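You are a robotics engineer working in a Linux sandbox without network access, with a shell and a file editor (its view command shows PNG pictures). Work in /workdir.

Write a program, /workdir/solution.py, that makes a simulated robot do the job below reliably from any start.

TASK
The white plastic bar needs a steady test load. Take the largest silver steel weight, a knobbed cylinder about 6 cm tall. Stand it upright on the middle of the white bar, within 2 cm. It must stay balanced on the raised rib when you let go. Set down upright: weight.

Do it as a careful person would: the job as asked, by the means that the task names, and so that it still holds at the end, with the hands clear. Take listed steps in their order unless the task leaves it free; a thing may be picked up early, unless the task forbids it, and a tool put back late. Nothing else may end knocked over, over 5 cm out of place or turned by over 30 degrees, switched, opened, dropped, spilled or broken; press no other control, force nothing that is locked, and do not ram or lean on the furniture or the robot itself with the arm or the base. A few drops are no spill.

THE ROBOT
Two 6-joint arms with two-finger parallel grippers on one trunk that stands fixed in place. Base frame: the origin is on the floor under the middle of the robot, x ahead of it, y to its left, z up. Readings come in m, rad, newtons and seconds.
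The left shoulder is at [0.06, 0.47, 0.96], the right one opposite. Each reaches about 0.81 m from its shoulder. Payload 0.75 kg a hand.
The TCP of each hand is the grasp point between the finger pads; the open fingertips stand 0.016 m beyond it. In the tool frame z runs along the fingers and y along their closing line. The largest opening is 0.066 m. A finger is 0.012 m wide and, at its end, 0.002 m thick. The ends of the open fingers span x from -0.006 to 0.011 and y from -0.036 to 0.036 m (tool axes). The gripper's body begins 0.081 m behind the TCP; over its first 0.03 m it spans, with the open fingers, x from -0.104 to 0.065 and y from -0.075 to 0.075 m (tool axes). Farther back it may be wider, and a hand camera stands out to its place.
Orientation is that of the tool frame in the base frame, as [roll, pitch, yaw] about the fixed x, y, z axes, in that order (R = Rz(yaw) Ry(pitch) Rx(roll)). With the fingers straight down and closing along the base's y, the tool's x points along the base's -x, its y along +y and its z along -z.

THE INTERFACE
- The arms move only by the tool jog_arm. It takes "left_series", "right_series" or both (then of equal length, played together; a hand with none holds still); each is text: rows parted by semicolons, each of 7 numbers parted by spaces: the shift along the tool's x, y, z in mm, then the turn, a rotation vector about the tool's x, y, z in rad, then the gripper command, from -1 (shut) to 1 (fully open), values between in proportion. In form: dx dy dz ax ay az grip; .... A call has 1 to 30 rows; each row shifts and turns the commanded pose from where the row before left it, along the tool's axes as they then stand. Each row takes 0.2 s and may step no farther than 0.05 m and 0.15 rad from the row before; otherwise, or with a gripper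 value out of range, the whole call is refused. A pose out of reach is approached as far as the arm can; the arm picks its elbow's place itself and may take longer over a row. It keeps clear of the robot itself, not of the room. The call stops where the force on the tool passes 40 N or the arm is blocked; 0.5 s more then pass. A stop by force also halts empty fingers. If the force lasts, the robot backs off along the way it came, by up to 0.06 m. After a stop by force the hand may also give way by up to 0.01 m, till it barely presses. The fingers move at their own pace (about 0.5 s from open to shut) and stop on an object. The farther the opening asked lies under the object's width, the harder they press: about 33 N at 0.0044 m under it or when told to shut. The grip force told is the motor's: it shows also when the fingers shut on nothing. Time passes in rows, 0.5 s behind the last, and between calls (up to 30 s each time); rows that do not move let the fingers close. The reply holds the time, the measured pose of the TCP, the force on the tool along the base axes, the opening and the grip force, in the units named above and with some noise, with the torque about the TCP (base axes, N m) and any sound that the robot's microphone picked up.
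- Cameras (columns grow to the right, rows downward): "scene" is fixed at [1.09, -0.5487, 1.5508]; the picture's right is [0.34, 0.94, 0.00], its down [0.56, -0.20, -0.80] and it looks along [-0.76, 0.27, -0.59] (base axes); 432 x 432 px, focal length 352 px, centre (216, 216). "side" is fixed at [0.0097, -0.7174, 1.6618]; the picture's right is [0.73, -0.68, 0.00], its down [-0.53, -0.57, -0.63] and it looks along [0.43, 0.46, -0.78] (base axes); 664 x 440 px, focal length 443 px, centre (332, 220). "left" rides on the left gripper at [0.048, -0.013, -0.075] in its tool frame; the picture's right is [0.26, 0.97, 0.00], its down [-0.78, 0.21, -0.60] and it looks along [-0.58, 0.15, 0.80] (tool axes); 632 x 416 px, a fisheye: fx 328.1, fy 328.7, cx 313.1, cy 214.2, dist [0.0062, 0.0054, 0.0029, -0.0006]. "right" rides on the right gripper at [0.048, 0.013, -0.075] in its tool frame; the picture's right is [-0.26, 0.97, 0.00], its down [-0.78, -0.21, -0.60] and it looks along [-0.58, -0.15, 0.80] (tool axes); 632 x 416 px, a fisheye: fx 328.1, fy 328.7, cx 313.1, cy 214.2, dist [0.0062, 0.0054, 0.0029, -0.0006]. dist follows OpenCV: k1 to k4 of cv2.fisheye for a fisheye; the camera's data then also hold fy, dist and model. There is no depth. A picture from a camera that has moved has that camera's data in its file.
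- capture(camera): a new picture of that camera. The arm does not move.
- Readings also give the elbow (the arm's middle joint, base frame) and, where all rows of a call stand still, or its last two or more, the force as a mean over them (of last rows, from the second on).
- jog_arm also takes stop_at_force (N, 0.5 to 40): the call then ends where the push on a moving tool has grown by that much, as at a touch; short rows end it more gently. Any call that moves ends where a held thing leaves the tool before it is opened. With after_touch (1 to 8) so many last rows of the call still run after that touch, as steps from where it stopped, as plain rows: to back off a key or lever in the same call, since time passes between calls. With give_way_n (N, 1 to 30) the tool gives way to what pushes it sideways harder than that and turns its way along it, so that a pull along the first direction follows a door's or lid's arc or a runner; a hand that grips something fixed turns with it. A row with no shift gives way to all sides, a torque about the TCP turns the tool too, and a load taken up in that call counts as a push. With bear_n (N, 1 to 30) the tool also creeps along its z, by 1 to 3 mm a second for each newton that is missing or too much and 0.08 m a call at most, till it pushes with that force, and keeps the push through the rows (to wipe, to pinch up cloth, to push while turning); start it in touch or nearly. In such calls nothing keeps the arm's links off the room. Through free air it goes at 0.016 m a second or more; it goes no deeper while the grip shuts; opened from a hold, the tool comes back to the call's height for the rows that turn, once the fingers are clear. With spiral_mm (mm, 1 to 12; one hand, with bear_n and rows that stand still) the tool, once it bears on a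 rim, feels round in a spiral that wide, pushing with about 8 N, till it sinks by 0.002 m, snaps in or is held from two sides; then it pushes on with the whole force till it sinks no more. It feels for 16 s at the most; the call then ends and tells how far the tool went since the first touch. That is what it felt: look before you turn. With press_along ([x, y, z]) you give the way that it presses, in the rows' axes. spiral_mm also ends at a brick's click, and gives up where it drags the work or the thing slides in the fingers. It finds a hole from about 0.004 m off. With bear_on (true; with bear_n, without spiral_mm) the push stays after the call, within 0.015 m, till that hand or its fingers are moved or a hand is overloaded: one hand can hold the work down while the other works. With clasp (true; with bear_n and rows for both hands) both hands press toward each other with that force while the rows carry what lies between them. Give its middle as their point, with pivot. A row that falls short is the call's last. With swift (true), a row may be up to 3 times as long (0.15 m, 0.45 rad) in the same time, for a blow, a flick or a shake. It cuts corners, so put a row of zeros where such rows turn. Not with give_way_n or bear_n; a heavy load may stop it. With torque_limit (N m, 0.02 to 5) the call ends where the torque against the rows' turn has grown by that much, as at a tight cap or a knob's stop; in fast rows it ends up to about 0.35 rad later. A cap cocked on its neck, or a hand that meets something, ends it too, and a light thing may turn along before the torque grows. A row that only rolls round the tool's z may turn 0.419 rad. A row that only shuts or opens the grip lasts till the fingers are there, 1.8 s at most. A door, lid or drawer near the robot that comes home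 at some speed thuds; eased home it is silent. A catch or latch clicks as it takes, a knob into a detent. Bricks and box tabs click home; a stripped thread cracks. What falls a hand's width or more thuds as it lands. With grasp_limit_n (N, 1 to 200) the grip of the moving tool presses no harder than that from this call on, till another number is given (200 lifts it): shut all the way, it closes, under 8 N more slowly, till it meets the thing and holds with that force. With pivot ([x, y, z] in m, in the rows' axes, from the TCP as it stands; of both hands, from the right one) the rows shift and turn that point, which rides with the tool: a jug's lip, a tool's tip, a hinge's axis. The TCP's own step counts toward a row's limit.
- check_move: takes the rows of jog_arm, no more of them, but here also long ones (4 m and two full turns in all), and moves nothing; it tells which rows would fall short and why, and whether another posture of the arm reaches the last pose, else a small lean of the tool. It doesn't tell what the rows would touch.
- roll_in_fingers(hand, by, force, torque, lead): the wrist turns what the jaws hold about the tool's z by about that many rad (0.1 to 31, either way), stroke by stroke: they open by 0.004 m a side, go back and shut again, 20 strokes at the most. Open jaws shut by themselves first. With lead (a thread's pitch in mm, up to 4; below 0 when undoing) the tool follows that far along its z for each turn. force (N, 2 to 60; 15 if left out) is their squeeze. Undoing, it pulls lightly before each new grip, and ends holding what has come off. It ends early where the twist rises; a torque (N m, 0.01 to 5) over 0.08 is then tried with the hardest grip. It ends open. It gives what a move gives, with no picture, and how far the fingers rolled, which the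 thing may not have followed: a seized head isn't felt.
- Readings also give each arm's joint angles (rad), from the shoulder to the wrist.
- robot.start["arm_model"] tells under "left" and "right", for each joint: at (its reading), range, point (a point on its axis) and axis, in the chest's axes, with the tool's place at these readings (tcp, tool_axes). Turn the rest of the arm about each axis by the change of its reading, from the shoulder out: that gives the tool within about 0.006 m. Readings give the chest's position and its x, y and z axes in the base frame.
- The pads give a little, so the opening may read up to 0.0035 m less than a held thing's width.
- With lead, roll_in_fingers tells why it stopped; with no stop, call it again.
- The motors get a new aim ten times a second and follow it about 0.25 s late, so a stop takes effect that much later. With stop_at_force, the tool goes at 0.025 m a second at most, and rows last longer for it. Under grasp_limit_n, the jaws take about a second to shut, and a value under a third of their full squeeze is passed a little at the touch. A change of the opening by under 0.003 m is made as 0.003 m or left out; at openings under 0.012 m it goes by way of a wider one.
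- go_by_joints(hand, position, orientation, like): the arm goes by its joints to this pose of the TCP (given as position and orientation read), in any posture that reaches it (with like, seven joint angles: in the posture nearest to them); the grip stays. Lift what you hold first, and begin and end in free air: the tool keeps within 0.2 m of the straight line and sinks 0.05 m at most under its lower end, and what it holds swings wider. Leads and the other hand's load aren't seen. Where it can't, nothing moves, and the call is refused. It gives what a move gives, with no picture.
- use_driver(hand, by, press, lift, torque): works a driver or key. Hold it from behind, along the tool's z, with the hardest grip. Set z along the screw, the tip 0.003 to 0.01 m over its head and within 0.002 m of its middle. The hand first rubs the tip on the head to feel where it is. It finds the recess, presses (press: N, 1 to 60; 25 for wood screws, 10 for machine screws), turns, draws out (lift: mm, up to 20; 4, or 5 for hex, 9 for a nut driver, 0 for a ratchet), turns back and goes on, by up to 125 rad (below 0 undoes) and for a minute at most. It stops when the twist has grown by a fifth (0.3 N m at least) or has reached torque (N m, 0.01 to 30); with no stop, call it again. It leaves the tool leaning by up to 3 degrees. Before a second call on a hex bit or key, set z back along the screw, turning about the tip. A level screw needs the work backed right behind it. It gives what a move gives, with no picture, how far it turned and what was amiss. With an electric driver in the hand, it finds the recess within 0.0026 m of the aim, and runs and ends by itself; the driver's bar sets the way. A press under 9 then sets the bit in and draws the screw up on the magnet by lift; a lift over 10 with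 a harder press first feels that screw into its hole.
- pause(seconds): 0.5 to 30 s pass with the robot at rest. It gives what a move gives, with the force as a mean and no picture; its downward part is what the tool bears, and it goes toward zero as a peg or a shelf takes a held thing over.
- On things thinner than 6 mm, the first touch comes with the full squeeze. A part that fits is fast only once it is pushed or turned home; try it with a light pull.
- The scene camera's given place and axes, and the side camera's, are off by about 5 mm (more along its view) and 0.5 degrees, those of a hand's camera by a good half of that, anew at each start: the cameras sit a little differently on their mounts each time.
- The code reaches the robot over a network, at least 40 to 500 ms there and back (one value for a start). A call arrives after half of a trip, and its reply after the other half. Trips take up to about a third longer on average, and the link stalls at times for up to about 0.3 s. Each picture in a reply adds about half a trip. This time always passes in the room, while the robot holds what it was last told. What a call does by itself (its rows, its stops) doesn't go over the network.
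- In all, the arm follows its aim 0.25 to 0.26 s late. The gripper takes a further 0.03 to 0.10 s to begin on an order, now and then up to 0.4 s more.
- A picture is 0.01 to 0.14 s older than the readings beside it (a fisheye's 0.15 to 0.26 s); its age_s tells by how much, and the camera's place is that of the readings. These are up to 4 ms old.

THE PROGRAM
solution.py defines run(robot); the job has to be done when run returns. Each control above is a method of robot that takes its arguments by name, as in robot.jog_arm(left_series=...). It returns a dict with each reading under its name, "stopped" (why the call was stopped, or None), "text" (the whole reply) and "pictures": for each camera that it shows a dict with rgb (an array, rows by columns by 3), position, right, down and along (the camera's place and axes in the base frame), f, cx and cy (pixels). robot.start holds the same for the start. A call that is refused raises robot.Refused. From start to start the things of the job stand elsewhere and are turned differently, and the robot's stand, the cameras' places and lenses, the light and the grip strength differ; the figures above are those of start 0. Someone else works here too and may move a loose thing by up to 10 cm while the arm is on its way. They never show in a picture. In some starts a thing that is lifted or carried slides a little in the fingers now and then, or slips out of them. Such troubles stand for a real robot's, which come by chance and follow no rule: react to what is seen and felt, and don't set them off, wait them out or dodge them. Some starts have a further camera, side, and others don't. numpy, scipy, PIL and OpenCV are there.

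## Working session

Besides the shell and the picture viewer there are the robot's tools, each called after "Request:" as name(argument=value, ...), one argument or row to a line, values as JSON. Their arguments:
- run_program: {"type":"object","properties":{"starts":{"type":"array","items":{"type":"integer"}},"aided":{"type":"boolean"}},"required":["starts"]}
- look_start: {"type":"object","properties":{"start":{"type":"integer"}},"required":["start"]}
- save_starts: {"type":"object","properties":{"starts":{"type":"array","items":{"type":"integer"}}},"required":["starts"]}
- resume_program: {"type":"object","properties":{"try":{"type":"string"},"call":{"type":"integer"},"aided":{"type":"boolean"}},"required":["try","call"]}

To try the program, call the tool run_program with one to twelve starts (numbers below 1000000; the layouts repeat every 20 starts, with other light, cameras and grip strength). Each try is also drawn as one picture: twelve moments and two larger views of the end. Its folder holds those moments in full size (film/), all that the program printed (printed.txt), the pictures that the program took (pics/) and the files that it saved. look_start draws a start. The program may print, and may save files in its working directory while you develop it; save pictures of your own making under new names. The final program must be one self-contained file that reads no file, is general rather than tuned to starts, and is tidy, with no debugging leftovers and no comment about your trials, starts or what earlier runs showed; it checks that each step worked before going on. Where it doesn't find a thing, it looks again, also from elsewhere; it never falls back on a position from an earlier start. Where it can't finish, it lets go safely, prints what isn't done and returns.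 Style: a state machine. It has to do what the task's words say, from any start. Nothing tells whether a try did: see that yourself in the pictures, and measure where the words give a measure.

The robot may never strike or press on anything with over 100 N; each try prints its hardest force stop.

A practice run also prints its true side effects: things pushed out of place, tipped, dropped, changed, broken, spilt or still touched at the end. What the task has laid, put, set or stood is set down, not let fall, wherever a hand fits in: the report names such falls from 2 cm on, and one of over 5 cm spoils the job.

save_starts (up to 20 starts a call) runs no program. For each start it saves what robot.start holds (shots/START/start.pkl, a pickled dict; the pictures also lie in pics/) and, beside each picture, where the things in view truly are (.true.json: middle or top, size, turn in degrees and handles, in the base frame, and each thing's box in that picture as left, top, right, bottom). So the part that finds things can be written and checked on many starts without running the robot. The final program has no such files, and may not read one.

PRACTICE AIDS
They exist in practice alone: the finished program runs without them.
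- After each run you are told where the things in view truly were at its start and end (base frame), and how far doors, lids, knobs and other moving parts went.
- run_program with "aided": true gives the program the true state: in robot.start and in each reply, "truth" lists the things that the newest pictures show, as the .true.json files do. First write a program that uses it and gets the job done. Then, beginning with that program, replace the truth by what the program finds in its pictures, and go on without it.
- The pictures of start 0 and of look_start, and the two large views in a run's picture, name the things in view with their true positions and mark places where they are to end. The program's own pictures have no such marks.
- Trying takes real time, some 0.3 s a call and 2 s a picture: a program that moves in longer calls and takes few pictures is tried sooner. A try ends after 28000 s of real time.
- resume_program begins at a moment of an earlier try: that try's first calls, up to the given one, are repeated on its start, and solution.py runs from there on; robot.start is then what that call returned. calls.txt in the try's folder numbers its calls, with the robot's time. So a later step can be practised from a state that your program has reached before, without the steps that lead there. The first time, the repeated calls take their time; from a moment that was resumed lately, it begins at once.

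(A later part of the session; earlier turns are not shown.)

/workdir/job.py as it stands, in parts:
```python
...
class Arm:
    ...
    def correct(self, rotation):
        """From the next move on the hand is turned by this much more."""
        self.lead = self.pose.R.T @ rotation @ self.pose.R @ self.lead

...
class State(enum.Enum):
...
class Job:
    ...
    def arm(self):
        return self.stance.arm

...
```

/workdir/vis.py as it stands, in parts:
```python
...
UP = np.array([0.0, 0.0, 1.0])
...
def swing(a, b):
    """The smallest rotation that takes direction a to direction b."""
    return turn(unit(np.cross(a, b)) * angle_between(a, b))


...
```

```bash
cd /workdir && sed -n 421,1000p job.py; cat tail.py build.sh
```

```text
                break
            try:
                state = getattr(self, state.name.lower())()
            except (Hindered, self.robot.Refused) as reason:
                print(f"Hindered while trying to {state.value}: {reason}")
                state = State.RECOVER
        self.finish(state is State.DONE)

    def finish(self, done):
        """Leaves nothing in the fingers and the hand clear, and says how things stand."""
        for step in (self.put_back, self.set_aside, self.set_aside):
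            with contextlib.suppress(Hindered, self.robot.Refused):
                if self.arm.holds:
                    step()
        with contextlib.suppress(Hindered, self.robot.Refused):
            if not self.arm.holds:
                self.park(self.arm)
        print("The weight stands on the middle of the rib." if done else "Not done: the weight is not on the rib.")

    # -------- seeing

    def fixed_views(self):
        return [View(self.robot.capture(camera=name)["pictures"][name]) for name in self.fixed_cameras]

    def all_views(self):
        return self.fixed_views() + [arm.look() for arm in self.arms]

    def bench_views(self):
        return [(view, bench_grey(view)) for view in self.all_views()]

    def see_resting_weight(self, doubt):
        """Looks at the weight on the bench with the hand's camera."""
        weight = follow(self.arm.look(), Weight, self.weight, doubt)
        if weight is not None:
            self.weight = self.arm.level_by(weight) @ weight
        return weight is not None

    def see_held_weight(self, view):
        """Finds how the weight sits in the fingers, where it may have slid or swung. True if it sits firmly."""
        if not self.grips_body:
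            return False
        guess = self.arm.pose @ self.held
        match = track(view, Weight, guess, 0.004, 0.03)
        for slid, lean in ((0.0, 0.1), (0.012, 0.1), (0.006, 0.25)):
            if match.score < 0.5:
                match = best_of([match, track(view, Weight, guess.shifted(-slid * UP), 0.012, lean)])
        if match.score < (0.38 if np.linalg.norm(match.pose.p - guess.p) < 0.003 else 0.45):
            return False
        self.weight, self.held = match.pose, self.arm.pose.inverse() @ match.pose
        return self.weight.into(self.arm.pose.p)[2] < 0.051

    def see_bar(self, view):
        bar = follow(view, Bar, self.bar, self.bar_doubt, [(Weight, self.weight)])
        if bar is not None:
            change = self.arm.level_by(bar)
            self.bar, self.weight, self.bar_doubt = change @ bar, change @ self.weight, 0.005
        return bar is not None

    def stands_on_rib(self, doubt):
        view = self.arm.look()
        weight = follow(view, Weight, self.weight, doubt)
        if weight is None:
            return False
        self.weight, self.bar_doubt = weight, doubt
        if not self.see_bar(view):
            return False
        along, across, height = self.bar.into(self.weight.p)
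        return (abs(along) < 0.018 and abs(across) < 0.005 and abs(height - Bar.HEIGHT) < 0.004
                and angle_between(self.weight.axis, UP) < 0.06)

    # -------- moving

    @staticmethod
    def park(arm, bearing=0.0):
        """Takes the empty hand up and in, with the fingers straight down."""
        goal = arm.tool_at(arm.place(bearing, 0.30, TRAVEL_Z + 0.08), 0.0)
        if np.linalg.norm(arm.reading.p - goal.p) > 0.04 or angle_between(arm.pose.axis, goal.axis) > 0.2:
            with contextlib.suppress(Hindered):
                arm.rise_to(TRAVEL_Z - 0.02)
            arm.lead = arm.trim = np.eye(3)
            arm.travel(goal)

    def lift_to(self, clearance):
        self.arm.rise_by(clearance - self.clearance)
        self.weight = self.arm.pose @ self.held

    def carry_to(self, base, speed=0.07):
        """Moves the hand so that the held weight's underside comes to base."""
        offset = turn(self.arm.sweep(self.weight.p, base)) @ (self.arm.pose.p - self.weight.p)
        self.arm.move(Pose(base + offset, self.stance.tool(base).R), speed)
        self.weight = self.arm.pose @ self.held

    def back_off(self):
        self.arm.rise_by(0.02)
        self.arm.shift(0.03 * UP - 0.08 * level(self.arm.pose.axis), 0.05)

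    # -------- the states

    def survey(self):
        """Looks from where the hands are, then from one lookout after another."""
        for lookout in (None, 0.0, 0.7, 1.2, -0.5):
            if lookout is not None:
                for arm in self.arms:
                    self.park(arm, -np.sign(arm.shoulder[1]) * lookout)
            views = self.all_views()
            bar = agreed([match for view in views for match in seek_bar(view)], self.bar)
            if bar is None:
                continue
            matches = [match for view in views for match in seek_weight(view)]
            if self.weight is not None and best_of(matches).score < 0.55:
                matches += [match for view in views for match in seek_fallen_weight(view, self.weight.p)]
            weight = agreed([m for m in matches if Bar.distance(bar, m.pose.out(Weight.MIDDLE)) > 0.01], self.weight)
            if weight is not None:
                self.weight, self.bar = weight, bar
                return State.PLAN
        print("The weight or the bar is not to be found.")
        return State.GIVE_UP

    def plan(self):
        """One arm does it all if it can; else it takes the weight to where the other arm reaches well."""
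        again = self.origin is not None and apart(self.origin.p, self.weight.p) < 0.02
        self.weight_doubt = min(self.weight_doubt + 0.015, 2 * FIRST_DOUBT) if again else FIRST_DOUBT
        self.origin, self.stopover = self.weight, None
        if fallen(self.weight):
            stance, strain = best_righting(self.arms, self.weight, self.bar, self.bench_views())
        else:
            stance, strain = best_stance(self.arms, self.weight.p, self.seat, self.bar)
            if strain > EASY_STRETCH:
                relay = best_relay(self.arms, self.weight.p, self.bar, self.bench_views())
                if relay[1] < strain:
                    stance, strain, self.stopover = relay
        if strain == np.inf:
            print("The weight or the bar seems to be out of reach.")
            for arm in self.arms:
                self.park(arm)
            return State.SURVEY
        self.stance = stance
        for arm in self.arms:
            if arm is not self.arm:
                self.park(arm)
        if angle_between(self.arm.pose.axis, -UP) > 0.2:
            self.park(self.arm, self.arm.bearing(self.weight.p))
        return State.APPROACH

    def approach(self):
        """Goes in by short steps and looks after each, as the weight may be moved at any time."""
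        arm = self.arm
        arm.set_grip(Arm.OPEN)
        first = station(self.stance.grasp(self.weight), *STATIONS[0][:2])
        arm.move(first.shifted((TRAVEL_Z - first.p[2]) * UP), 0.15)
        doubt = self.weight_doubt
        for back, up, tolerance in STATIONS:
            for _ in range(4):
                before = arm.pose.p
                arm.move(station(self.stance.grasp(self.weight), back, up))
                if not self.see_resting_weight(max(doubt, 0.004 + 0.12 * np.linalg.norm(arm.pose.p - before))):
                    return State.RECOVER
                doubt = 0.0
                goal = station(self.stance.grasp(self.weight), back, up)
                if up > 0.05:
                    arm.correct(goal.R @ arm.pose.R.T)
                elif arm.upthrust > 12 and arm.pose.p[2] > max(before[2] - 0.0015, goal.p[2] + 0.002):
                    raise Hindered("the hand rests on something")
                if np.linalg.norm(goal.p - arm.pose.p) < tolerance:
                    break
        return State.GRASP if np.linalg.norm(goal.p - arm.pose.p) < 0.007 else State.RECOVER

    def grasp(self):
        self.origin, self.setbacks = self.weight, 0
        self.held = self.arm.pose.inverse() @ self.weight
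        self.arm.set_grip(0.0)
        if self.see_held_weight(self.arm.look()) and angle_between(self.weight.axis, self.origin.axis) < 0.15:
            return State.TURN_UP if fallen(self.origin) else State.CARRY
        self.arm.set_grip(Arm.OPEN)
        return State.RECOVER

    def carry(self):
        """Takes the weight to the stopover or over the rib, and never higher than it need be."""
        goal = self.seat if self.stopover is None else self.stopover
        for _ in range(14):
            way, room = level(goal - self.weight.p), apart(self.weight.p, self.bar.p) - BAR_ZONE
            step, height = way / (1 + np.linalg.norm(way) // (BAR_ZONE + 0.025)), CARRY_GAP
            if any(apart(self.weight.p + t * step, self.bar.p) < BAR_ZONE for t in (0.0, 0.5, 1.0)):
                step, height = (room * unit(way), height) if room > 0.02 else (step, height + Bar.HEIGHT)
            self.lift_to(height)
            if not self.see_held_weight(self.arm.look()):
                return State.RECOVER
            if np.linalg.norm(way) < 0.015:
                return State.ALIGN if self.stopover is None else State.SET_ASIDE
            if self.clearance > height - 0.006:
                self.carry_to(self.weight.p + step + (height - self.clearance) * UP)
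        return State.RECOVER

    def align(self):
        """Finds the bar from close by and brings the weight over its middle."""
        self.bar_doubt = FIRST_DOUBT + 0.01 * self.setbacks
        for _ in range(6):
            view = self.arm.look()
            if not (self.see_held_weight(view) and self.see_bar(view)):
                return State.RECOVER
            way = self.seat + CARRY_GAP * UP - self.weight.p
            if way[2] > 0.006:
                self.arm.rise_by(way[2])
            elif np.linalg.norm(way[:2]) < 0.02:
                return State.LOWER
            else:
                self.carry_to(self.weight.p + way, 0.05)
                self.bar_doubt += 0.12 * np.linalg.norm(way)
        return State.RECOVER

    def lower(self):
        """Steers the weight's middle over the rib's middle line while it sinks."""
        arm = self.arm
        for _ in range(40):
            view = arm.look()
            if not (self.see_held_weight(view) and self.see_bar(view)):
                return State.RECOVER
            along, across, _ = self.bar.into(self.weight.out(Weight.MIDDLE))
            gap, tilt = self.weight.p[2] - self.seat[2], angle_between(self.weight.axis, UP)
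            if Weight.lowest(self.weight) < self.seat[2] + 0.0006:
                if abs(across) < 0.003 and abs(along) < 0.012 and tilt < 0.09:
                    arm.shift(-0.004 * UP)
                    return State.RELEASE
                arm.rise_by(0.012)
                continue
            if tilt > 0.045 and 0.008 < gap < 0.02:
                arm.correct(swing(self.weight.axis, UP))
            sink = np.clip(0.4 * gap, 0.002, 0.012)
            if abs(across) > 0.001 + 0.3 * gap or abs(along) > 0.005 + 0.3 * gap:
                sink = 0.0
            self.carry_to(self.weight.p - 0.8 * self.bar.R @ [along, across, 0.0] - sink * UP)
        return State.RECOVER

    def release(self):
        """Loosens the grip a little first, so that a weight that starts to tip can be caught again."""
        arm = self.arm
        self.weight = arm.pose @ self.held
        arm.set_grip(arm.opening + 0.005)
        if not self.stands_on_rib(0.005):
            arm.set_grip(0.0)
            return State.RECOVER
        arm.set_grip(Arm.OPEN)
        self.back_off()
        return State.CHECK

    def check(self):
        self.robot.pause(seconds=2.0)
        for doubt in (0.015, 0.03):
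            if self.stands_on_rib(doubt):
                return State.DONE
            self.arm.rise_by(0.02)
        self.park(self.arm, self.arm.bearing(self.weight.p))
        return State.SURVEY

    def turn_up(self):
        """Lifts the fallen weight and turns it on its way to the spot, then mends what the turn lacks."""
        arm, height = self.arm, Weight.lowest(self.origin) + TURNING_HEIGHT
        turned = self.stance.turning(self.origin) @ self.stance.grasp(self.origin).R
        arm.rise_to(height)
        if not self.see_held_weight(arm.look()):
            return State.RECOVER
        arm.move(Pose(np.r_[self.stance.spot[:2], height], turned))
        if not self.see_held_weight(arm.look()):
            return State.RECOVER
        if angle_between(self.weight.axis, UP) < 0.6:
            arm.move(Pose(arm.pose.p, settling(self.weight) @ turned))
        return State.SET_ASIDE

    def put_back(self):
        """Needs no picture: the hand goes so high that the weight clears the rib even if it hangs by its knob."""
        arm = self.arm
        if apart(arm.pose.p, self.bar.p) < BAR_ZONE:
            arm.rise_to(Weight.lowest(self.origin) + Bar.HEIGHT + CARRY_GAP + Weight.HEIGHT)
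            grasp = self.stance.grasp(self.origin)
            arm.move(Pose(np.r_[grasp.p[:2], arm.pose.p[2]], grasp.R))
        return State.SET_ASIDE

    def set_aside(self):
        """Lowers the weight until the hand no longer follows, as the bench bears it, and lets go."""
        arm, lost = self.arm, 0.0
        for _ in range(30):
            self.weight = arm.pose @ self.held
            sink, before, eased = np.clip(0.5 * self.clearance, 0.004, 0.012), arm.pose.p[2], arm.upthrust > -2
            arm.shift(-sink * UP)
            sunk = before - arm.pose.p[2]
            lost = lost + sink - sunk if eased and sunk < 0.4 * sink else 0.0
            if not arm.holds or (lost > 0.007 and (self.clearance < 0.015 or arm.upthrust > 9)):
                break
        else:
            return State.RECOVER
        arm.set_grip(Arm.OPEN)
        self.weight = self.weight.turned(settling(self.weight), self.weight.p)
        self.weight = self.weight.shifted(-self.clearance * UP)
        self.back_off()
        return State.PLAN if self.see_resting_weight(0.02) else State.RECOVER

    def recover(self):
        """An empty hand gets clear and starts anew. A full one tries again, or else sets the weight down."""
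        arm = self.arm
        if self.weight is None:
            return State.SURVEY
        if not arm.holds:
            with contextlib.suppress(Hindered):
                if arm.grip < Arm.OPEN:
                    arm.rise_by(0.02)
                    arm.set_grip(Arm.OPEN)
                if arm.pose.p[2] < TRAVEL_Z - 0.05:
                    self.back_off()
            if apart(self.weight.p, self.seat) < 0.02 and arm.pose.p[2] < TRAVEL_Z:
                self.weight = Pose(self.seat)
                return State.CHECK
            self.park(arm, arm.bearing(self.weight.p))
            return State.SURVEY
        self.setbacks += 1
        if self.setbacks > 3 or not self.grips_body:
            return State.PUT_BACK if self.setbacks < 6 else State.SET_ASIDE
        arm.rise_by(0.012)
        view = arm.look()
        if not self.see_held_weight(view):
            return State.PUT_BACK
        if fallen(self.origin):
            return State.TURN_UP
        self.bar_doubt = FIRST_DOUBT + 0.01 * self.setbacks
        if apart(self.weight.p, self.bar.p) < BAR_ZONE and not self.see_bar(view):
            self.bar = agreed([m for v in self.fixed_views() + [view] for m in seek_bar(v)], self.bar) or self.bar
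            if self.arm.stretch(self.stance.tool(self.seat)) > EASY_STRETCH + 0.015:
                return State.PUT_BACK
        return State.CARRY


def run(robot):
    Job(robot).run()


# ==== practice logging
import pickle as _pk, time as _tm
_T=[];_P=[];_S={}
def _o(*a): _T.append(' '.join(map(str,a)))
def _mm(v): return (np.asarray(v)*1000).round(1).tolist()
class _Robot:
    def __init__(s,r): s.r=r; s.start=r.start; s.Refused=r.Refused; s.truth(r.start)
    def truth(s,rep):
        for t in rep.get('truth') or []:
            if t['name']=='500 g test weight': _S['w']=np.array(t['centre']);_S['t']=t.get('tilt')
            if t['name']=='white bar': _S['b']=np.array(t['centre']);_S['y']=t.get('yaw')
    def capture(s,camera):
        rep=s.r.capture(camera=camera); s.truth(rep); _S['n']=_S.get('n',0)+1
        _P.append(dict(cam=camera,pic=rep['pictures'][camera],truth=rep.get('truth'),calls=[]))
        _o('  pic',len(_P)-1,camera,'call',_S['n'],*(['TRUE w',_S['w'],'tilt',_S['t'],'w-seat',((_S['w']-_S['b'])*1000-[0,0,50]).round().tolist(),'bar',_S['b'],_S['y']] if rep.get('truth') else []))
        return rep
    def __getattr__(s,n):
        f=getattr(s.r,n)
        def g(**k):
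            rep=f(**k); _S['n']=_S.get('n',0)+1; _S['rep']=rep
            for l in rep.get('text','').split('\n'):
                if 'reach' in l or 'sound' in l or 'heard' in l or 'stopped' in l or 'thud' in l: _o('  !!',l)
            return rep
        return g
def _wrap(owner,name,after):
    f=owner[name] if isinstance(owner,dict) else getattr(owner,name)
    def g(*a,**k):
        r=None
        try:
            r=f(*a,**k); return r
        finally: after(r,*a,**k)
    if isinstance(owner,dict): owner[name]=g
    else: setattr(owner,name,g)
def _moved(r,a,goal,*x):
    rep=_S['rep']; s,b=a.stretch(a.reading),a.joints[5]
    _o('  move',a.side[0],'t',rep['clock'],'at',a.reading.p.round(3).tolist(),'miss',_mm(a.reading.p-goal.p),'lead',_mm(a.aim.p-a.reading.p),'rot',np.degrees(rotvec_of(a.pose.R@goal.R.T)).round(1).tolist(),'st %.3f bend %.0f'%(s,np.degrees(b)),'F',np.round(rep[a.side+'_contact_force']).tolist(),'w',a.opening,'j',np.round(rep[a.side+'_joint angles'][4:],2).tolist())
_wrap(Arm,'move',_moved)
_J=[]
def _played(r,a,poses):
    rep=_S['rep']; _J.append(dict(side=a.side,aim=(a.aim.p,a.aim.R),read=(a.reading.p,a.reading.R),q=a.joints,F=rep[a.side+'_contact_force'],M=rep[a.side+'_ft_torque'],holds=a.holds,n=len(poses),path=[(p.p,p.R) for p in poses],stopped=rep['stopped']))
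_wrap(Arm,'play',_played)
_wrap(Arm,'set_grip',lambda r,a,o:_o('  grip',round(o,4),'->',a.opening,_S['rep'][a.side+'_grip_force']))
def _looked(v,a):
    _P[-1].update(camera=(v.camera.p,v.camera.R),tool=(a.pose.p,a.pose.R),opening=a.opening); v.n=len(_P)-1
_wrap(Arm,'look',_looked)
def _tracked(m,view,model,guess,reach,lean,others=()):
    if _S.get('seek'): return
    _o('    track',model.__name__,'reach %.3f lean %.2f score %.2f seen %.2f'%(reach,lean,m.score,m.seen),'shift',_mm(m.pose.p-guess.p),'turn %.1f'%np.degrees(angle_between(m.pose.axis,guess.axis)))
    if hasattr(view,'n'): _P[view.n]['calls'].append((model.__name__,(guess.p,guess.R),reach,lean,(m.pose.p,m.pose.R),m.score))
_wrap(globals(),'track',_tracked)
def _seekwrap(f):
    def g(view,model,*a,**k):
        _S['seek']=1; r=f(view,model,*a,**k); _S['seek']=0
        _o('    seek',model.__name__,[(round(m.score,2),m.pose.p.round(3).tolist()) for m in r[:3]]); return r
    return g
seek=_seekwrap(seek)
def _barseen(r,j,view):
    if r: _o('    rel',_mm(j.bar.into(j.weight.out(Weight.MIDDLE))-[0,0,.067]),'tilt %.1f'%np.degrees(angle_between(j.weight.axis,UP)),'trim',np.degrees(rotvec_of(j.arm.trim)).round(1).tolist())
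_wrap(Job,'see_bar',_barseen)
_wrap(Job,'see_held_weight',lambda r,j,v:r and _o('    held',_mm(j.held.out(0.035*UP)),'axis',j.held.axis.round(3).tolist()))
_SEQ=[]
def _state(r,j,n=None):
    _SEQ.append(n); x=''
    if n=='plan' and isinstance(j.stance,Righting): s=j.stance; x='%s lean %.0f roll %.1f flip %d yaw %.0f spot %s'%(j.arm.side,np.degrees(s.lean),s.roll,s.flip,np.degrees(s.yaw),s.spot.round(3)); _SEQ[-1]+='(%s lean%.0f)'%(j.arm.side[0],np.degrees(s.lean))
    elif n=='plan': x='%s pitch %.0f swerve %.0f stop %s'%(j.arm.side,np.degrees(j.stance.pitch),np.degrees(j.stance.swerve),None if j.stopover is None else j.stopover.round(3)); _SEQ[-1]+='(%s%.0f/%.0f%s)'%(j.arm.side[0],np.degrees(j.stance.pitch),np.degrees(j.stance.swerve),'' if j.stopover is None else ' relay')
    _o('STATE',n,'->',r,x)
for _s in State:
    if hasattr(Job,_s.name.lower()) : _wrap(Job,_s.name.lower(),lambda r,j,n=_s.name.lower():_state(r,j,n))
def run(robot):
    try: Job(_Robot(robot)).run()
    finally:
        open('out.txt','w').write('\n'.join(_T)); _pk.dump(_P,open('log.pkl','wb')); _pk.dump(dict(J=_J,model=robot.start['arm_model'],chest=(robot.start['chest position'],robot.start['chest axes'])),open('joints.pkl','wb')); print(' '.join(_SEQ))
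#!/bin/sh
cd /workdir; cat vis.py job.py > src.py
if [ "$1" = final ]; then cp src.py solution.py; elif [ -n "$1" ]; then cat src.py tail.py $1.py > solution.py; else cat src.py tail.py > solution.py; fi
python3 -c "import solution"
```

```bash
cd /workdir && export OMP_NUM_THREADS=1 && cp job.py job_v3.py && cp vis.py vis_v3.py && python3 - <<'E'
s=open('job.py').read()
a="""            if np.linalg.norm(way) < 0.015:
                return State.ALIGN if self.stopover is None else State.SET_ASIDE
"""
b="""            if np.linalg.norm(way) < 0.015 and self.clearance < height + 0.012:
                return State.ALIGN if self.stopover is None else State.SET_ASIDE
"""
assert a in s; s=s.replace(a,b)
a="""            if tilt > 0.045 and 0.008 < gap < 0.02:
                arm.correct(swing(self.weight.axis, UP))
            sink = np.clip(0.4 * gap, 0.002, 0.012)
"""
b="""            sink = np.clip(0.4 * gap, 0.002, 0.012)
            if tilt > 0.045 and 0.008 < gap < 0.02:
                arm.correct(swing(self.weight.axis, UP))
                sink = 0.002
"""
assert a in s; s=s.replace(a,b)
open('job.py','w').write(s)
E
./build.sh && echo ok
```

```text
ok
```

Request:
run_program(
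  starts=[200,207,208,215,204,205,212,218],
)

```text
start 200: the program ran to its end; ended at 136 s after 95 calls; force stops 0; side effects: none; picture: runs/021_start200/film.png
truly, at the start (base frame, m): 500 g test weight middle [0.53, -0.12, 0.831], turned -90.0 degrees; white bar middle [0.55, 0.08, 0.818], turned -90.0 degrees; plus jog button middle [0.642, 0.273, 0.856], slid to -0.0 (shut 0.0, open 0.004); minus jog button middle [0.642, 0.313, 0.856], slid to -0.0 (shut 0.0, open 0.004); meter switch middle [0.663, -0.267, 0.857], turned to 60.0 degrees (shut 0.0, open 60.0); stop knob middle [0.693, 0.249, 0.879], slid to 0.0 (shut 0.0, open 0.008); log button middle [0.637, -0.335, 0.852], slid to -0.0 (shut 0.0, open 0.004); sweep button middle [0.642, 0.357, 0.856], slid to -0.0 (shut 0.0, open 0.004); tare button middle [0.675, -0.313, 0.852], slid to -0.0 (shut 0.0, open 0.004)
truly, at the end (base frame, m): 500 g test weight middle [0.551, 0.08, 0.868], turned -67.0 degrees; white bar middle [0.55, 0.08, 0.818], turned -90.0 degrees; unit dial middle [0.663, -0.403, 0.857], turned to -40.0 degrees (shut -40.0, open 40.0); log button middle [0.637, -0.335, 0.852], slid to -0.0 (shut 0.0, open 0.004); 20 g test weight middle [0.64, -0.513, 0.819], turned -90.0 degrees; 50 g test weight middle [0.64, -0.541, 0.822], turned -90.0 degrees; 100 g test weight middle [0.64, -0.575, 0.826], turned -90.0 degrees; plus jog button middle [0.642, 0.273, 0.856], slid to -0.0 (shut 0.0, open 0.004); 200 g test weight middle [0.64, -0.615, 0.831], turned -90.0 degrees; weight block middle [0.64, -0.569, 0.808], turned -90.0 degrees; clear button middle [0.675, -0.357, 0.852], slid to -0.0 (shut 0.0, open 0.004); tare button middle [0.675, -0.313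, 0.852], slid to -0.0 (shut 0.0, open 0.004); meter switch middle [0.663, -0.267, 0.857], turned to 60.0 degrees (shut 0.0, open 60.0); stop knob middle [0.693, 0.249, 0.879], slid to 0.0 (shut 0.0, open 0.008)
truly, parts that move: plus jog button slides from 0 (shut) to 4 (open) mm: -0 at the start, -0 to -0 on the way, -0 at the end; minus jog button slides from 0 (shut) to 4 (open) mm: -0 at the start, -0 to -0 on the way, -0 at the end; meter switch turns from 0 (shut) to 60 (open) degrees: 60 at the start, 60 to 60 on the way, 60 at the end; stop knob slides from 0 (shut) to 8 (open) mm: 0 at the start, 0 to 0 on the way, 0 at the end; log button slides from 0 (shut) to 4 (open) mm: -0 at the start, -0 to -0 on the way, -0 at the end; sweep button slides from 0 (shut) to 4 (open) mm: -0 at the start, -0 to -0 on the way, -0 at the end; tare button slides from 0 (shut) to 4 (open) mm: -0 at the start, -0 to -0 on the way, -0 at the end; speed dial turns from -40 (shut) to 40 (open) degrees: 40 at the start, 40 to 40 on the way, 40 at the end
The weight stands on the middle of the rib.
survey plan(r50/-12 relay) approach grasp carry set_aside plan(l50/-12) approach grasp carry align lower release check

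start 207: the program ran to its end; ended at 209 s after 127 calls; force stops 0; side effects: none; picture: runs/021_start207/film.png
truly, at the start (base frame, m): 500 g test weight middle [0.48, -0.07, 0.831], turned -90.0 degrees; white bar middle [0.5, 0.13, 0.818], turned -90.0 degrees; meter switch middle [0.613, -0.217, 0.857], turned to 60.0 degrees (shut 0.0, open 60.0); log button middle [0.587, -0.285, 0.852], slid to -0.0 (shut 0.0, open 0.004); tare button middle [0.625, -0.263, 0.852], slid to -0.0 (shut 0.0, open 0.004); plus jog button middle [0.592, 0.323, 0.856], slid to -0.0 (shut 0.0, open 0.004); clear button middle [0.625, -0.307, 0.852], slid to -0.0 (shut 0.0, open 0.004); unit dial middle [0.613, -0.353, 0.857], turned to -40.0 degrees (shut -40.0, open 40.0); minus jog button middle [0.592, 0.363, 0.856], slid to -0.0 (shut 0.0, open 0.004); stop knob middle [0.643, 0.299, 0.879], slid to 0.0 (shut 0.0, open 0.008); rubber tip middle [0.745, -0.125, 0.937], turned -90.0 degrees; sweep button middle [0.592, 0.407, 0.856], slid to -0.0 (shut 0.0, open 0.004); touch probe middle [0.745, -0.125, 0.872], turned -90.0 degrees
truly, at the end (base frame, m): 500 g test weight middle [0.5, 0.13, 0.868], turned -64.0 degrees; white bar middle [0.5, 0.13, 0.818], turned -90.0 degrees; minus jog button middle [0.592, 0.363, 0.856], slid to -0.0 (shut 0.0, open 0.004); 50 g test weight middle [0.59, -0.491, 0.822], turned -90.0 degrees; 100 g test weight middle [0.59, -0.525, 0.826], turned -90.0 degrees; plus jog button middle [0.592, 0.323, 0.856], slid to -0.0 (shut 0.0, open 0.004); 20 g test weight middle [0.59, -0.463, 0.819], turned -90.0 degrees; 200 g test weight middle [0.59, -0.565, 0.831], turned -90.0 degrees; unit dial middle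 [0.613, -0.353, 0.857], turned to -40.0 degrees (shut -40.0, open 40.0); weight block middle [0.59, -0.519, 0.808], turned -90.0 degrees; log button middle [0.587, -0.285, 0.852], slid to -0.0 (shut 0.0, open 0.004); stop knob middle [0.643, 0.299, 0.879], slid to 0.0 (shut 0.0, open 0.008); clear button middle [0.625, -0.307, 0.852], slid to -0.0 (shut 0.0, open 0.004); angle dial middle [0.681, 0.357, 0.861], turned to 120.0 degrees (shut -120.0, open 120.0); tare button middle [0.625, -0.263, 0.852], slid to -0.0 (shut 0.0, open 0.004); meter switch middle [0.613, -0.217, 0.857], turned to 60.0 degrees (shut 0.0, open 60.0)
truly, parts that move: meter switch turns from 0 (shut) to 60 (open) degrees: 60 at the start, 60 to 60 on the way, 60 at the end; log button slides from 0 (shut) to 4 (open) mm: -0 at the start, -0 to -0 on the way, -0 at the end; tare button slides from 0 (shut) to 4 (open) mm: -0 at the start, -0 to -0 on the way, -0 at the end; plus jog button slides from 0 (shut) to 4 (open) mm: -0 at the start, -0 to -0 on the way, -0 at the end; clear button slides from 0 (shut) to 4 (open) mm: -0 at the start, -0 to -0 on the way, -0 at the end; unit dial turns from -40 (shut) to 40 (open) degrees: -40 at the start, -40 to -40 on the way, -40 at the end; minus jog button slides from 0 (shut) to 4 (open) mm: -0 at the start, -0 to -0 on the way, -0 at the end; stop knob slides from 0 (shut) to 8 (open) mm: 0 at the start, 0 to 0 on the way, 0 at the end
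The weight stands on the middle of the rib.
survey plan(r50/-12 relay) approach grasp carry recover put_back set_aside plan(r50/-12 relay) approach grasp carry set_aside plan(l40/0) approach grasp carry align lower release check

start 208: the program ran to its end; ended at 147 s after 101 calls; force stops 0; side effects: none; picture: runs/021_start208/film.png
truly, at the start (base frame, m): 500 g test weight middle [0.48, -0.07, 0.831], turned -90.0 degrees; white bar middle [0.5, 0.13, 0.818], turned -90.0 degrees; 200 g test weight middle [0.59, -0.565, 0.831], turned -90.0 degrees; 100 g test weight middle [0.59, -0.525, 0.826], turned -90.0 degrees; plus jog button middle [0.592, 0.323, 0.856], slid to -0.0 (shut 0.0, open 0.004); weight block middle [0.59, -0.519, 0.808], turned -90.0 degrees; 50 g test weight middle [0.59, -0.491, 0.822], turned -90.0 degrees; minus jog button middle [0.592, 0.363, 0.856], slid to -0.0 (shut 0.0, open 0.004); stop knob middle [0.643, 0.299, 0.879], slid to 0.0 (shut 0.0, open 0.008); self-inking stamp middle [0.7, -0.695, 0.832], turned -90.0 degrees; sweep button middle [0.592, 0.407, 0.856], slid to -0.0 (shut 0.0, open 0.004)
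truly, at the end (base frame, m): 500 g test weight middle [0.501, 0.129, 0.868], turned -77.0 degrees; white bar middle [0.5, 0.13, 0.818], turned -90.0 degrees; plus jog button middle [0.592, 0.323, 0.856], slid to -0.0 (shut 0.0, open 0.004); 50 g test weight middle [0.59, -0.491, 0.822], turned -90.0 degrees; 100 g test weight middle [0.59, -0.525, 0.826], turned -90.0 degrees; 20 g test weight middle [0.59, -0.463, 0.819], turned -90.0 degrees; unit dial middle [0.613, -0.353, 0.857], turned to -40.0 degrees (shut -40.0, open 40.0); 200 g test weight middle [0.59, -0.565, 0.831], turned -90.0 degrees; weight block middle [0.59, -0.519, 0.808], turned -90.0 degrees; log button middle [0.587, -0.285, 0.852], slid to -0.0 (shut 0.0, open 0.004); stop knob middle [0.643, 0.299, 0.879], slid to 0.0 (shut 0.0, open 0.008); clear button middle [0.625, -0.307, 0.852], slid to -0.0 (shut 0.0, open 0.004); angle dial middle [0.681, 0.357, 0.861], turned to 120.0 degrees (shut -120.0, open 120.0); tare button middle [0.625, -0.263, 0.852], slid to -0.0 (shut 0.0, open 0.004); meter switch middle [0.613, -0.217, 0.857], turned to 60.0 degrees (shut 0.0, open 60.0)
truly, parts that move: plus jog button slides from 0 (shut) to 4 (open) mm: -0 at the start, -0 to -0 on the way, -0 at the end; minus jog button slides from 0 (shut) to 4 (open) mm: -0 at the start, -0 to -0 on the way, -0 at the end; stop knob slides from 0 (shut) to 8 (open) mm: 0 at the start, 0 to 0 on the way, 0 at the end; sweep button slides from 0 (shut) to 4 (open) mm: -0 at the start, -0 to -0 on the way, -0 at the end; speed dial turns from -40 (shut) to 40 (open) degrees: 40 at the start, 40 to 40 on the way, 40 at the end; angle dial turns from -120 (shut) to 120 (open) degrees: 120 at the start, 120 to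 120 on the way, 120 at the end; log button slides from 0 (shut) to 4 (open) mm: -0 at the start, -0 to -0 on the way, -0 at the end; meter switch turns from 0 (shut) to 60 (open) degrees: 60 at the start, 60 to 60 on the way, 60 at the end
The weight stands on the middle of the rib.
survey plan(r50/-12 relay) approach grasp carry recover put_back set_aside plan(l50/-12) approach grasp carry align lower release check

start 215: the program ran to its end; ended at 91 s after 53 calls; force stops 0; side effects: none; picture: runs/021_start215/film.png
truly, at the start (base frame, m): 500 g test weight middle [0.43, -0.07, 0.831], turned -90.0 degrees; white bar middle [0.45, 0.13, 0.818], turned -90.0 degrees; meter switch middle [0.563, -0.217, 0.857], turned to 60.0 degrees (shut 0.0, open 60.0); log button middle [0.537, -0.285, 0.852], slid to -0.0 (shut 0.0, open 0.004); tare button middle [0.575, -0.263, 0.852], slid to -0.0 (shut 0.0, open 0.004); stop knob middle [0.593, 0.299, 0.879], slid to 0.0 (shut 0.0, open 0.008); clear button middle [0.575, -0.307, 0.852], slid to -0.0 (shut 0.0, open 0.004); unit dial middle [0.563, -0.353, 0.857], turned to -40.0 degrees (shut -40.0, open 40.0); sweep button middle [0.542, 0.407, 0.856], slid to -0.0 (shut 0.0, open 0.004); rubber tip middle [0.695, -0.125, 0.937], turned -90.0 degrees; turntable middle [0.704, 0.05, 0.909], turned to 90.0 degrees (shut 0.0, open 90.0); angle dial middle [0.631, 0.357, 0.861], turned to 120.0 degrees (shut -120.0, open 120.0); touch probe middle [0.695, -0.125, 0.872], turned -90.0 degrees; force plate middle [0.722, 0.05, 0.937], slid to -0.0 (shut 0.0, open 0.0); probe stand middle [0.695, -0.125, 0.827], turned -90.0 degrees; 20 g test weight middle [0.54, -0.463, 0.819], turned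 -90.0 degrees
truly, at the end (base frame, m): 500 g test weight middle [0.452, 0.128, 0.868], turned -76.0 degrees; white bar middle [0.45, 0.13, 0.818], turned -90.0 degrees; 50 g test weight middle [0.54, -0.491, 0.822], turned -90.0 degrees; 100 g test weight middle [0.54, -0.525, 0.826], turned -90.0 degrees; 20 g test weight middle [0.54, -0.463, 0.819], turned -90.0 degrees; unit dial middle [0.563, -0.353, 0.857], turned to -40.0 degrees (shut -40.0, open 40.0); 200 g test weight middle [0.54, -0.565, 0.831], turned -90.0 degrees; weight block middle [0.54, -0.519, 0.808], turned -90.0 degrees; log button middle [0.537, -0.285, 0.852], slid to -0.0 (shut 0.0, open 0.004); clear button middle [0.575, -0.307, 0.852], slid to -0.0 (shut 0.0, open 0.004); stop knob middle [0.593, 0.299, 0.879], slid to 0.0 (shut 0.0, open 0.008); tare button middle [0.575, -0.263, 0.852], slid to -0.0 (shut 0.0, open 0.004); meter switch middle [0.563, -0.217, 0.857], turned to 60.0 degrees (shut 0.0, open 60.0); test log card middle [0.645, -0.55, 0.8], turned -86.0 degrees; self-inking stamp middle [0.65, -0.695, 0.832], turned -90.0 degrees
truly, parts that move: meter switch turns from 0 (shut) to 60 (open) degrees: 60 at the start, 60 to 60 on the way, 60 at the end; log button slides from 0 (shut) to 4 (open) mm: -0 at the start, -0 to -0 on the way, -0 at the end; tare button slides from 0 (shut) to 4 (open) mm: -0 at the start, -0 to -0 on the way, -0 at the end; stop knob slides from 0 (shut) to 8 (open) mm: 0 at the start, 0 to 0 on the way, 0 at the end; clear button slides from 0 (shut) to 4 (open) mm: -0 at the start, -0 to -0 on the way, -0 at the end; unit dial turns from -40 (shut) to 40 (open) degrees: -40 at the start, -40 to -40 on the way, -40 at the end; sweep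 button slides from 0 (shut) to 4 (open) mm: -0 at the start, -0 to -0 on the way, -0 at the end; turntable turns from 0 (shut) to 90 (open) degrees: 90 at the start, 90 to 90 on the way, 90 at the end
The weight stands on the middle of the rib.
survey plan(l50/-12) approach grasp carry align lower release check

start 204: the program ran to its end; ended at 112 s after 65 calls; force stops 0; side effects: none; picture: runs/021_start204/film.png
truly, at the start (base frame, m): 500 g test weight middle [0.43, -0.12, 0.831], turned -90.0 degrees; white bar middle [0.45, 0.08, 0.818], turned -90.0 degrees; plus jog button middle [0.542, 0.273, 0.856], slid to -0.0 (shut 0.0, open 0.004); stop knob middle [0.593, 0.249, 0.879], slid to 0.0 (shut 0.0, open 0.008); minus jog button middle [0.542, 0.313, 0.856], slid to -0.0 (shut 0.0, open 0.004); sweep button middle [0.542, 0.357, 0.856], slid to -0.0 (shut 0.0, open 0.004); meter switch middle [0.563, -0.267, 0.857], turned to 60.0 degrees (shut 0.0, open 60.0); log button middle [0.537, -0.335, 0.852], slid to -0.0 (shut 0.0, open 0.004); home button middle [0.542, 0.397, 0.856], slid to -0.0 (shut 0.0, open 0.004); angle dial middle [0.631, 0.307, 0.861], turned to 120.0 degrees (shut -120.0, open 120.0); tare button middle [0.575, -0.313, 0.852], slid to -0.0 (shut 0.0, open 0.004); speed dial middle [0.589, 0.373, 0.861], turned to 40.0 degrees (shut -40.0, open 40.0); go button middle [0.542, 0.437, 0.856], slid to -0.0 (shut 0.0, open 0.004); clear button middle [0.575, -0.357, 0.852], slid to -0.0 (shut 0.0, open 0.004); turntable middle [0.704, 0.0, 0.909], turned to 90.0 degrees (shut 0.0, open 90.0); unit dial middle [0.563, -0.403, 0.857], turned to -40.0 degrees (shut -40.0, open 40.0)
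truly, at the end (base frame, m): 500 g test weight middle [0.452, 0.081, 0.868], turned -74.0 degrees; white bar middle [0.45, 0.08, 0.818], turned -90.0 degrees; go button middle [0.542, 0.437, 0.856], slid to -0.0 (shut 0.0, open 0.004); home button middle [0.542, 0.397, 0.856], slid to -0.0 (shut 0.0, open 0.004); sweep button middle [0.542, 0.357, 0.856], slid to -0.0 (shut 0.0, open 0.004); unit dial middle [0.563, -0.403, 0.857], turned to -40.0 degrees (shut -40.0, open 40.0); drive switch middle [0.589, 0.433, 0.861], turned to 60.0 degrees (shut 0.0, open 60.0); log button middle [0.537, -0.335, 0.852], slid to -0.0 (shut 0.0, open 0.004); minus jog button middle [0.542, 0.313, 0.856], slid to -0.0 (shut 0.0, open 0.004); speed dial middle [0.589, 0.373, 0.861], turned to 40.0 degrees (shut -40.0, open 40.0); 20 g test weight middle [0.54, -0.513, 0.819], turned -90.0 degrees; 50 g test weight middle [0.54, -0.541, 0.822], turned -90.0 degrees; 100 g test weight middle [0.54, -0.575, 0.826], turned -90.0 degrees; clear button middle [0.575, -0.357, 0.852], slid to -0.0 (shut 0.0, open 0.004); thin bar middle [0.55, 0.585, 0.818], turned -87.0 degrees; plus jog button middle [0.542, 0.273, 0.856], slid to -0.0 (shut 0.0, open 0.004)
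truly, parts that move: plus jog button slides from 0 (shut) to 4 (open) mm: -0 at the start, -0 to -0 on the way, -0 at the end; stop knob slides from 0 (shut) to 8 (open) mm: 0 at the start, 0 to 0 on the way, 0 at the end; minus jog button slides from 0 (shut) to 4 (open) mm: -0 at the start, -0 to -0 on the way, -0 at the end; sweep button slides from 0 (shut) to 4 (open) mm: -0 at the start, -0 to -0 on the way, -0 at the end; meter switch turns from 0 (shut) to 60 (open) degrees: 60 at the start, 60 to 60 on the way, 60 at the end; log button slides from 0 (shut) to 4 (open) mm: -0 at the start, -0 to -0 on the way, -0 at the end; home button slides from 0 (shut) to 4 (open) mm: -0 at the start, -0 to -0 on the way, -0 at the end; angle dial turns from -120 (shut) to 120 (open) degrees: 120 at the start, 120 to 120 on the way, 120 at the end
The weight stands on the middle of the rib.
survey plan(r50/-12) approach grasp carry align lower release check

start 205: the program ran to its end; ended at 173 s after 101 calls; force stops 0; side effects: none; picture: runs/021_start205/film.png
truly, at the start (base frame, m): 500 g test weight middle [0.43, -0.17, 0.831], turned -90.0 degrees; white bar middle [0.45, 0.03, 0.818], turned -90.0 degrees; meter switch middle [0.563, -0.317, 0.857], turned to 60.0 degrees (shut 0.0, open 60.0); log button middle [0.537, -0.385, 0.852], slid to -0.0 (shut 0.0, open 0.004); tare button middle [0.575, -0.363, 0.852], slid to -0.0 (shut 0.0, open 0.004); clear button middle [0.575, -0.407, 0.852], slid to -0.0 (shut 0.0, open 0.004); unit dial middle [0.563, -0.453, 0.857], turned to -40.0 degrees (shut -40.0, open 40.0); rubber tip middle [0.695, -0.225, 0.937], turned -90.0 degrees; touch probe middle [0.695, -0.225, 0.872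], turned -90.0 degrees; plus jog button middle [0.542, 0.223, 0.856], slid to -0.0 (shut 0.0, open 0.004); stop knob middle [0.593, 0.199, 0.879], slid to 0.0 (shut 0.0, open 0.008); probe stand middle [0.695, -0.225, 0.827], turned -90.0 degrees; minus jog button middle [0.542, 0.263, 0.856], slid to -0.0 (shut 0.0, open 0.004); turntable middle [0.704, -0.05, 0.909], turned to 90.0 degrees (shut 0.0, open 90.0); force plate middle [0.722, -0.05, 0.937], slid to -0.0 (shut 0.0, open 0.0)
truly, at the end (base frame, m): 500 g test weight middle [0.449, 0.03, 0.868], turned -81.0 degrees; white bar middle [0.45, 0.03, 0.818], turned -90.0 degrees; go button middle [0.542, 0.387, 0.856], slid to -0.0 (shut 0.0, open 0.004); log button middle [0.537, -0.385, 0.852], slid to -0.0 (shut 0.0, open 0.004); unit dial middle [0.563, -0.453, 0.857], turned to -40.0 degrees (shut -40.0, open 40.0); home button middle [0.542, 0.347, 0.856], slid to -0.0 (shut 0.0, open 0.004); drive switch middle [0.589, 0.383, 0.861], turned to 60.0 degrees (shut 0.0, open 60.0); clear button middle [0.575, -0.407, 0.852], slid to -0.0 (shut 0.0, open 0.004); thin bar middle [0.55, 0.535, 0.818], turned -87.0 degrees; tare button middle [0.575, -0.363, 0.852], slid to -0.0 (shut 0.0, open 0.004); 20 g test weight middle [0.54, -0.563, 0.819], turned -90.0 degrees; meter switch middle [0.563, -0.317, 0.857], turned to 60.0 degrees (shut 0.0, open 60.0); 50 g test weight middle [0.54, -0.591, 0.822], turned -90.0 degrees; 100 g test weight middle [0.54, -0.625, 0.826], turned -90.0 degrees; weight block middle [0.54, -0.619, 0.808], turned -90.0 degrees; round bar middle [0.555, 0.695, 0.818], turned -96.0 degrees
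truly, parts that move: meter switch turns from 0 (shut) to 60 (open) degrees: 60 at the start, 60 to 60 on the way, 60 at the end; log button slides from 0 (shut) to 4 (open) mm: -0 at the start, -0 to -0 on the way, -0 at the end; tare button slides from 0 (shut) to 4 (open) mm: -0 at the start, -0 to -0 on the way, -0 at the end; clear button slides from 0 (shut) to 4 (open) mm: -0 at the start, -0 to -0 on the way, -0 at the end; unit dial turns from -40 (shut) to 40 (open) degrees: -40 at the start, -40 to -40 on the way, -40 at the end; plus jog button slides from 0 (shut) to 4 (open) mm: -0 at the start, -0 to -0 on the way, -0 at the end; stop knob slides from 0 (shut) to 8 (open) mm: 0 at the start, 0 to 0 on the way, 0 at the end; minus jog button slides from 0 (shut) to 4 (open) mm: -0 at the start, -0 to -0 on the way, -0 at the end
The weight stands on the middle of the rib.
survey plan(r50/-12) approach recover survey plan(r50/-12) approach grasp carry recover put_back set_aside plan(r50/-12) approach grasp carry align lower release check

start 212: the program ran to its end; ended at 174 s after 111 calls; force stops 0; side effects: none; picture: runs/021_start212/film.png
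truly, at the start (base frame, m): 500 g test weight middle [0.48, -0.12, 0.831], turned -90.0 degrees; white bar middle [0.5, 0.08, 0.818], turned -90.0 degrees; 200 g test weight middle [0.59, -0.615, 0.831], turned -90.0 degrees; plus jog button middle [0.592, 0.273, 0.856], slid to -0.0 (shut 0.0, open 0.004); 100 g test weight middle [0.59, -0.575, 0.826], turned -90.0 degrees; minus jog button middle [0.592, 0.313, 0.856], slid to -0.0 (shut 0.0, open 0.004); stop knob middle [0.643, 0.249, 0.879], slid to 0.0 (shut 0.0, open 0.008); weight block middle [0.59, -0.569, 0.808], turned -90.0 degrees; 50 g test weight middle [0.59, -0.541, 0.822], turned -90.0 degrees; sweep button middle [0.592, 0.357, 0.856], slid to -0.0 (shut 0.0, open 0.004); 20 g test weight middle [0.59, -0.513, 0.819], turned -90.0 degrees; self-inking stamp middle [0.7, -0.745, 0.832], turned -90.0 degrees; speed dial middle [0.639, 0.373, 0.861], turned to 40.0 degrees (shut -40.0, open 40.0); angle dial middle [0.681, 0.307, 0.861], turned to 120.0 degrees (shut -120.0, open 120.0); test log card middle [0.695, -0.6, 0.8], turned -86.0 degrees
truly, at the end (base frame, m): 500 g test weight middle [0.5, 0.079, 0.868], turned -63.0 degrees; white bar middle [0.5, 0.08, 0.818], turned -90.0 degrees; sweep button middle [0.592, 0.357, 0.856], slid to -0.0 (shut 0.0, open 0.004); drive switch middle [0.639, 0.433, 0.861], turned to 60.0 degrees (shut 0.0, open 60.0); unit dial middle [0.613, -0.403, 0.857], turned to -40.0 degrees (shut -40.0, open 40.0); minus jog button middle [0.592, 0.313, 0.856], slid to -0.0 (shut 0.0, open 0.004); log button middle [0.587, -0.335, 0.852], slid to -0.0 (shut 0.0, open 0.004); speed dial middle [0.639, 0.373, 0.861], turned to 40.0 degrees (shut -40.0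, open 40.0); 20 g test weight middle [0.59, -0.513, 0.819], turned -90.0 degrees; 50 g test weight middle [0.59, -0.541, 0.822], turned -90.0 degrees; thin bar middle [0.6, 0.585, 0.818], turned -87.0 degrees; 100 g test weight middle [0.59, -0.575, 0.826], turned -90.0 degrees; plus jog button middle [0.592, 0.273, 0.856], slid to -0.0 (shut 0.0, open 0.004); clear button middle [0.625, -0.357, 0.852], slid to -0.0 (shut 0.0, open 0.004); 200 g test weight middle [0.59, -0.615, 0.831], turned -90.0 degrees; weight block middle [0.59, -0.569, 0.808], turned -90.0 degrees
truly, parts that move: plus jog button slides from 0 (shut) to 4 (open) mm: -0 at the start, -0 to -0 on the way, -0 at the end; minus jog button slides from 0 (shut) to 4 (open) mm: -0 at the start, -0 to -0 on the way, -0 at the end; stop knob slides from 0 (shut) to 8 (open) mm: 0 at the start, 0 to 0 on the way, 0 at the end; sweep button slides from 0 (shut) to 4 (open) mm: -0 at the start, -0 to -0 on the way, -0 at the end; speed dial turns from -40 (shut) to 40 (open) degrees: 40 at the start, 40 to 40 on the way, 40 at the end; angle dial turns from -120 (shut) to 120 (open) degrees: 120 at the start, 120 to 120 on the way, 120 at the end; drive switch turns from 0 (shut) to 60 (open) degrees: 60 at the start, 60 to 60 on the way, 60 at the end; meter switch turns from 0 (shut) to 60 (open) degrees: 60 at the start, 60 to 60 on the way, 60 at the end
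The weight stands on the middle of the rib.
survey plan(r30/0 relay) approach recover survey plan(r45/-12 relay) approach grasp carry set_aside plan(l35/0) approach grasp carry align lower release check

start 218: the program ran to its end; ended at 92 s after 51 calls; force stops 0; side effects: none; picture: runs/021_start218/film.png
truly, at the start (base frame, m): 500 g test weight middle [0.43, -0.02, 0.831], turned -90.0 degrees; white bar middle [0.45, 0.18, 0.818], turned -90.0 degrees; meter switch middle [0.563, -0.167, 0.857], turned to 60.0 degrees (shut 0.0, open 60.0); log button middle [0.537, -0.235, 0.852], slid to -0.0 (shut 0.0, open 0.004); tare button middle [0.575, -0.213, 0.852], slid to -0.0 (shut 0.0, open 0.004); plus jog button middle [0.542, 0.373, 0.856], slid to -0.0 (shut 0.0, open 0.004); clear button middle [0.575, -0.257, 0.852], slid to -0.0 (shut 0.0, open 0.004); stop knob middle [0.593, 0.349, 0.879], slid to 0.0 (shut 0.0, open 0.008); minus jog button middle [0.542, 0.413, 0.856], slid to -0.0 (shut 0.0, open 0.004); rubber tip middle [0.695, -0.075, 0.937], turned -90.0 degrees; unit dial middle [0.563, -0.303, 0.857], turned to -40.0 degrees (shut -40.0, open 40.0); touch probe middle [0.695, -0.075, 0.872], turned -90.0 degrees; probe stand middle [0.695, -0.075, 0.827], turned -90.0 degrees; turntable middle [0.704, 0.1, 0.909], turned to 90.0 degrees (shut 0.0, open 90.0); angle dial middle [0.631, 0.407, 0.861], turned to 120.0 degrees (shut -120.0, open 120.0); force plate middle [0.722, 0.1, 0.937], slid to -0.0 (shut 0.0, open 0.0)
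truly, at the end (base frame, m): 500 g test weight middle [0.451, 0.182, 0.868], turned -72.0 degrees; white bar middle [0.45, 0.18, 0.818], turned -90.0 degrees; 100 g test weight middle [0.54, -0.475, 0.826], turned -90.0 degrees; 200 g test weight middle [0.54, -0.515, 0.831], turned -90.0 degrees; plus jog button middle [0.542, 0.373, 0.856], slid to -0.0 (shut 0.0, open 0.004); 50 g test weight middle [0.54, -0.441, 0.822], turned -90.0 degrees; 20 g test weight middle [0.54, -0.413, 0.819], turned -90.0 degrees; weight block middle [0.54, -0.469, 0.808], turned -90.0 degrees; stop knob middle [0.593, 0.349, 0.879], slid to 0.0 (shut 0.0, open 0.008); unit dial middle [0.563, -0.303, 0.857], turned to -40.0 degrees (shut -40.0, open 40.0); angle dial middle [0.631, 0.407, 0.861], turned to 120.0 degrees (shut -120.0, open 120.0); log button middle [0.537, -0.235, 0.852], slid to -0.0 (shut 0.0, open 0.004); clear button middle [0.575, -0.257, 0.852], slid to -0.0 (shut 0.0, open 0.004); test log card middle [0.645, -0.5, 0.8], turned -86.0 degrees; tare button middle [0.575, -0.213, 0.852], slid to -0.0 (shut 0.0, open 0.004); self-inking stamp middle [0.65, -0.645, 0.832], turned -90.0 degrees
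truly, parts that move: meter switch turns from 0 (shut) to 60 (open) degrees: 60 at the start, 60 to 60 on the way, 60 at the end; log button slides from 0 (shut) to 4 (open) mm: -0 at the start, -0 to -0 on the way, -0 at the end; tare button slides from 0 (shut) to 4 (open) mm: -0 at the start, -0 to -0 on the way, -0 at the end; plus jog button slides from 0 (shut) to 4 (open) mm: -0 at the start, -0 to -0 on the way, -0 at the end; clear button slides from 0 (shut) to 4 (open) mm: -0 at the start, -0 to -0 on the way, -0 at the end; stop knob slides from 0 (shut) to 8 (open) mm: 0 at the start, 0 to 0 on the way, 0 at the end; minus jog button slides from 0 (shut) to 4 (open) mm: -0 at the start, -0 to -0 on the way, -0 at the end; unit dial turns from -40 (shut) to 40 (open) degrees: -40 at the start, -40 to -40 on the way, -40 at the end
The weight stands on the middle of the rib.
survey plan(l50/-12) approach grasp carry align lower release check
```

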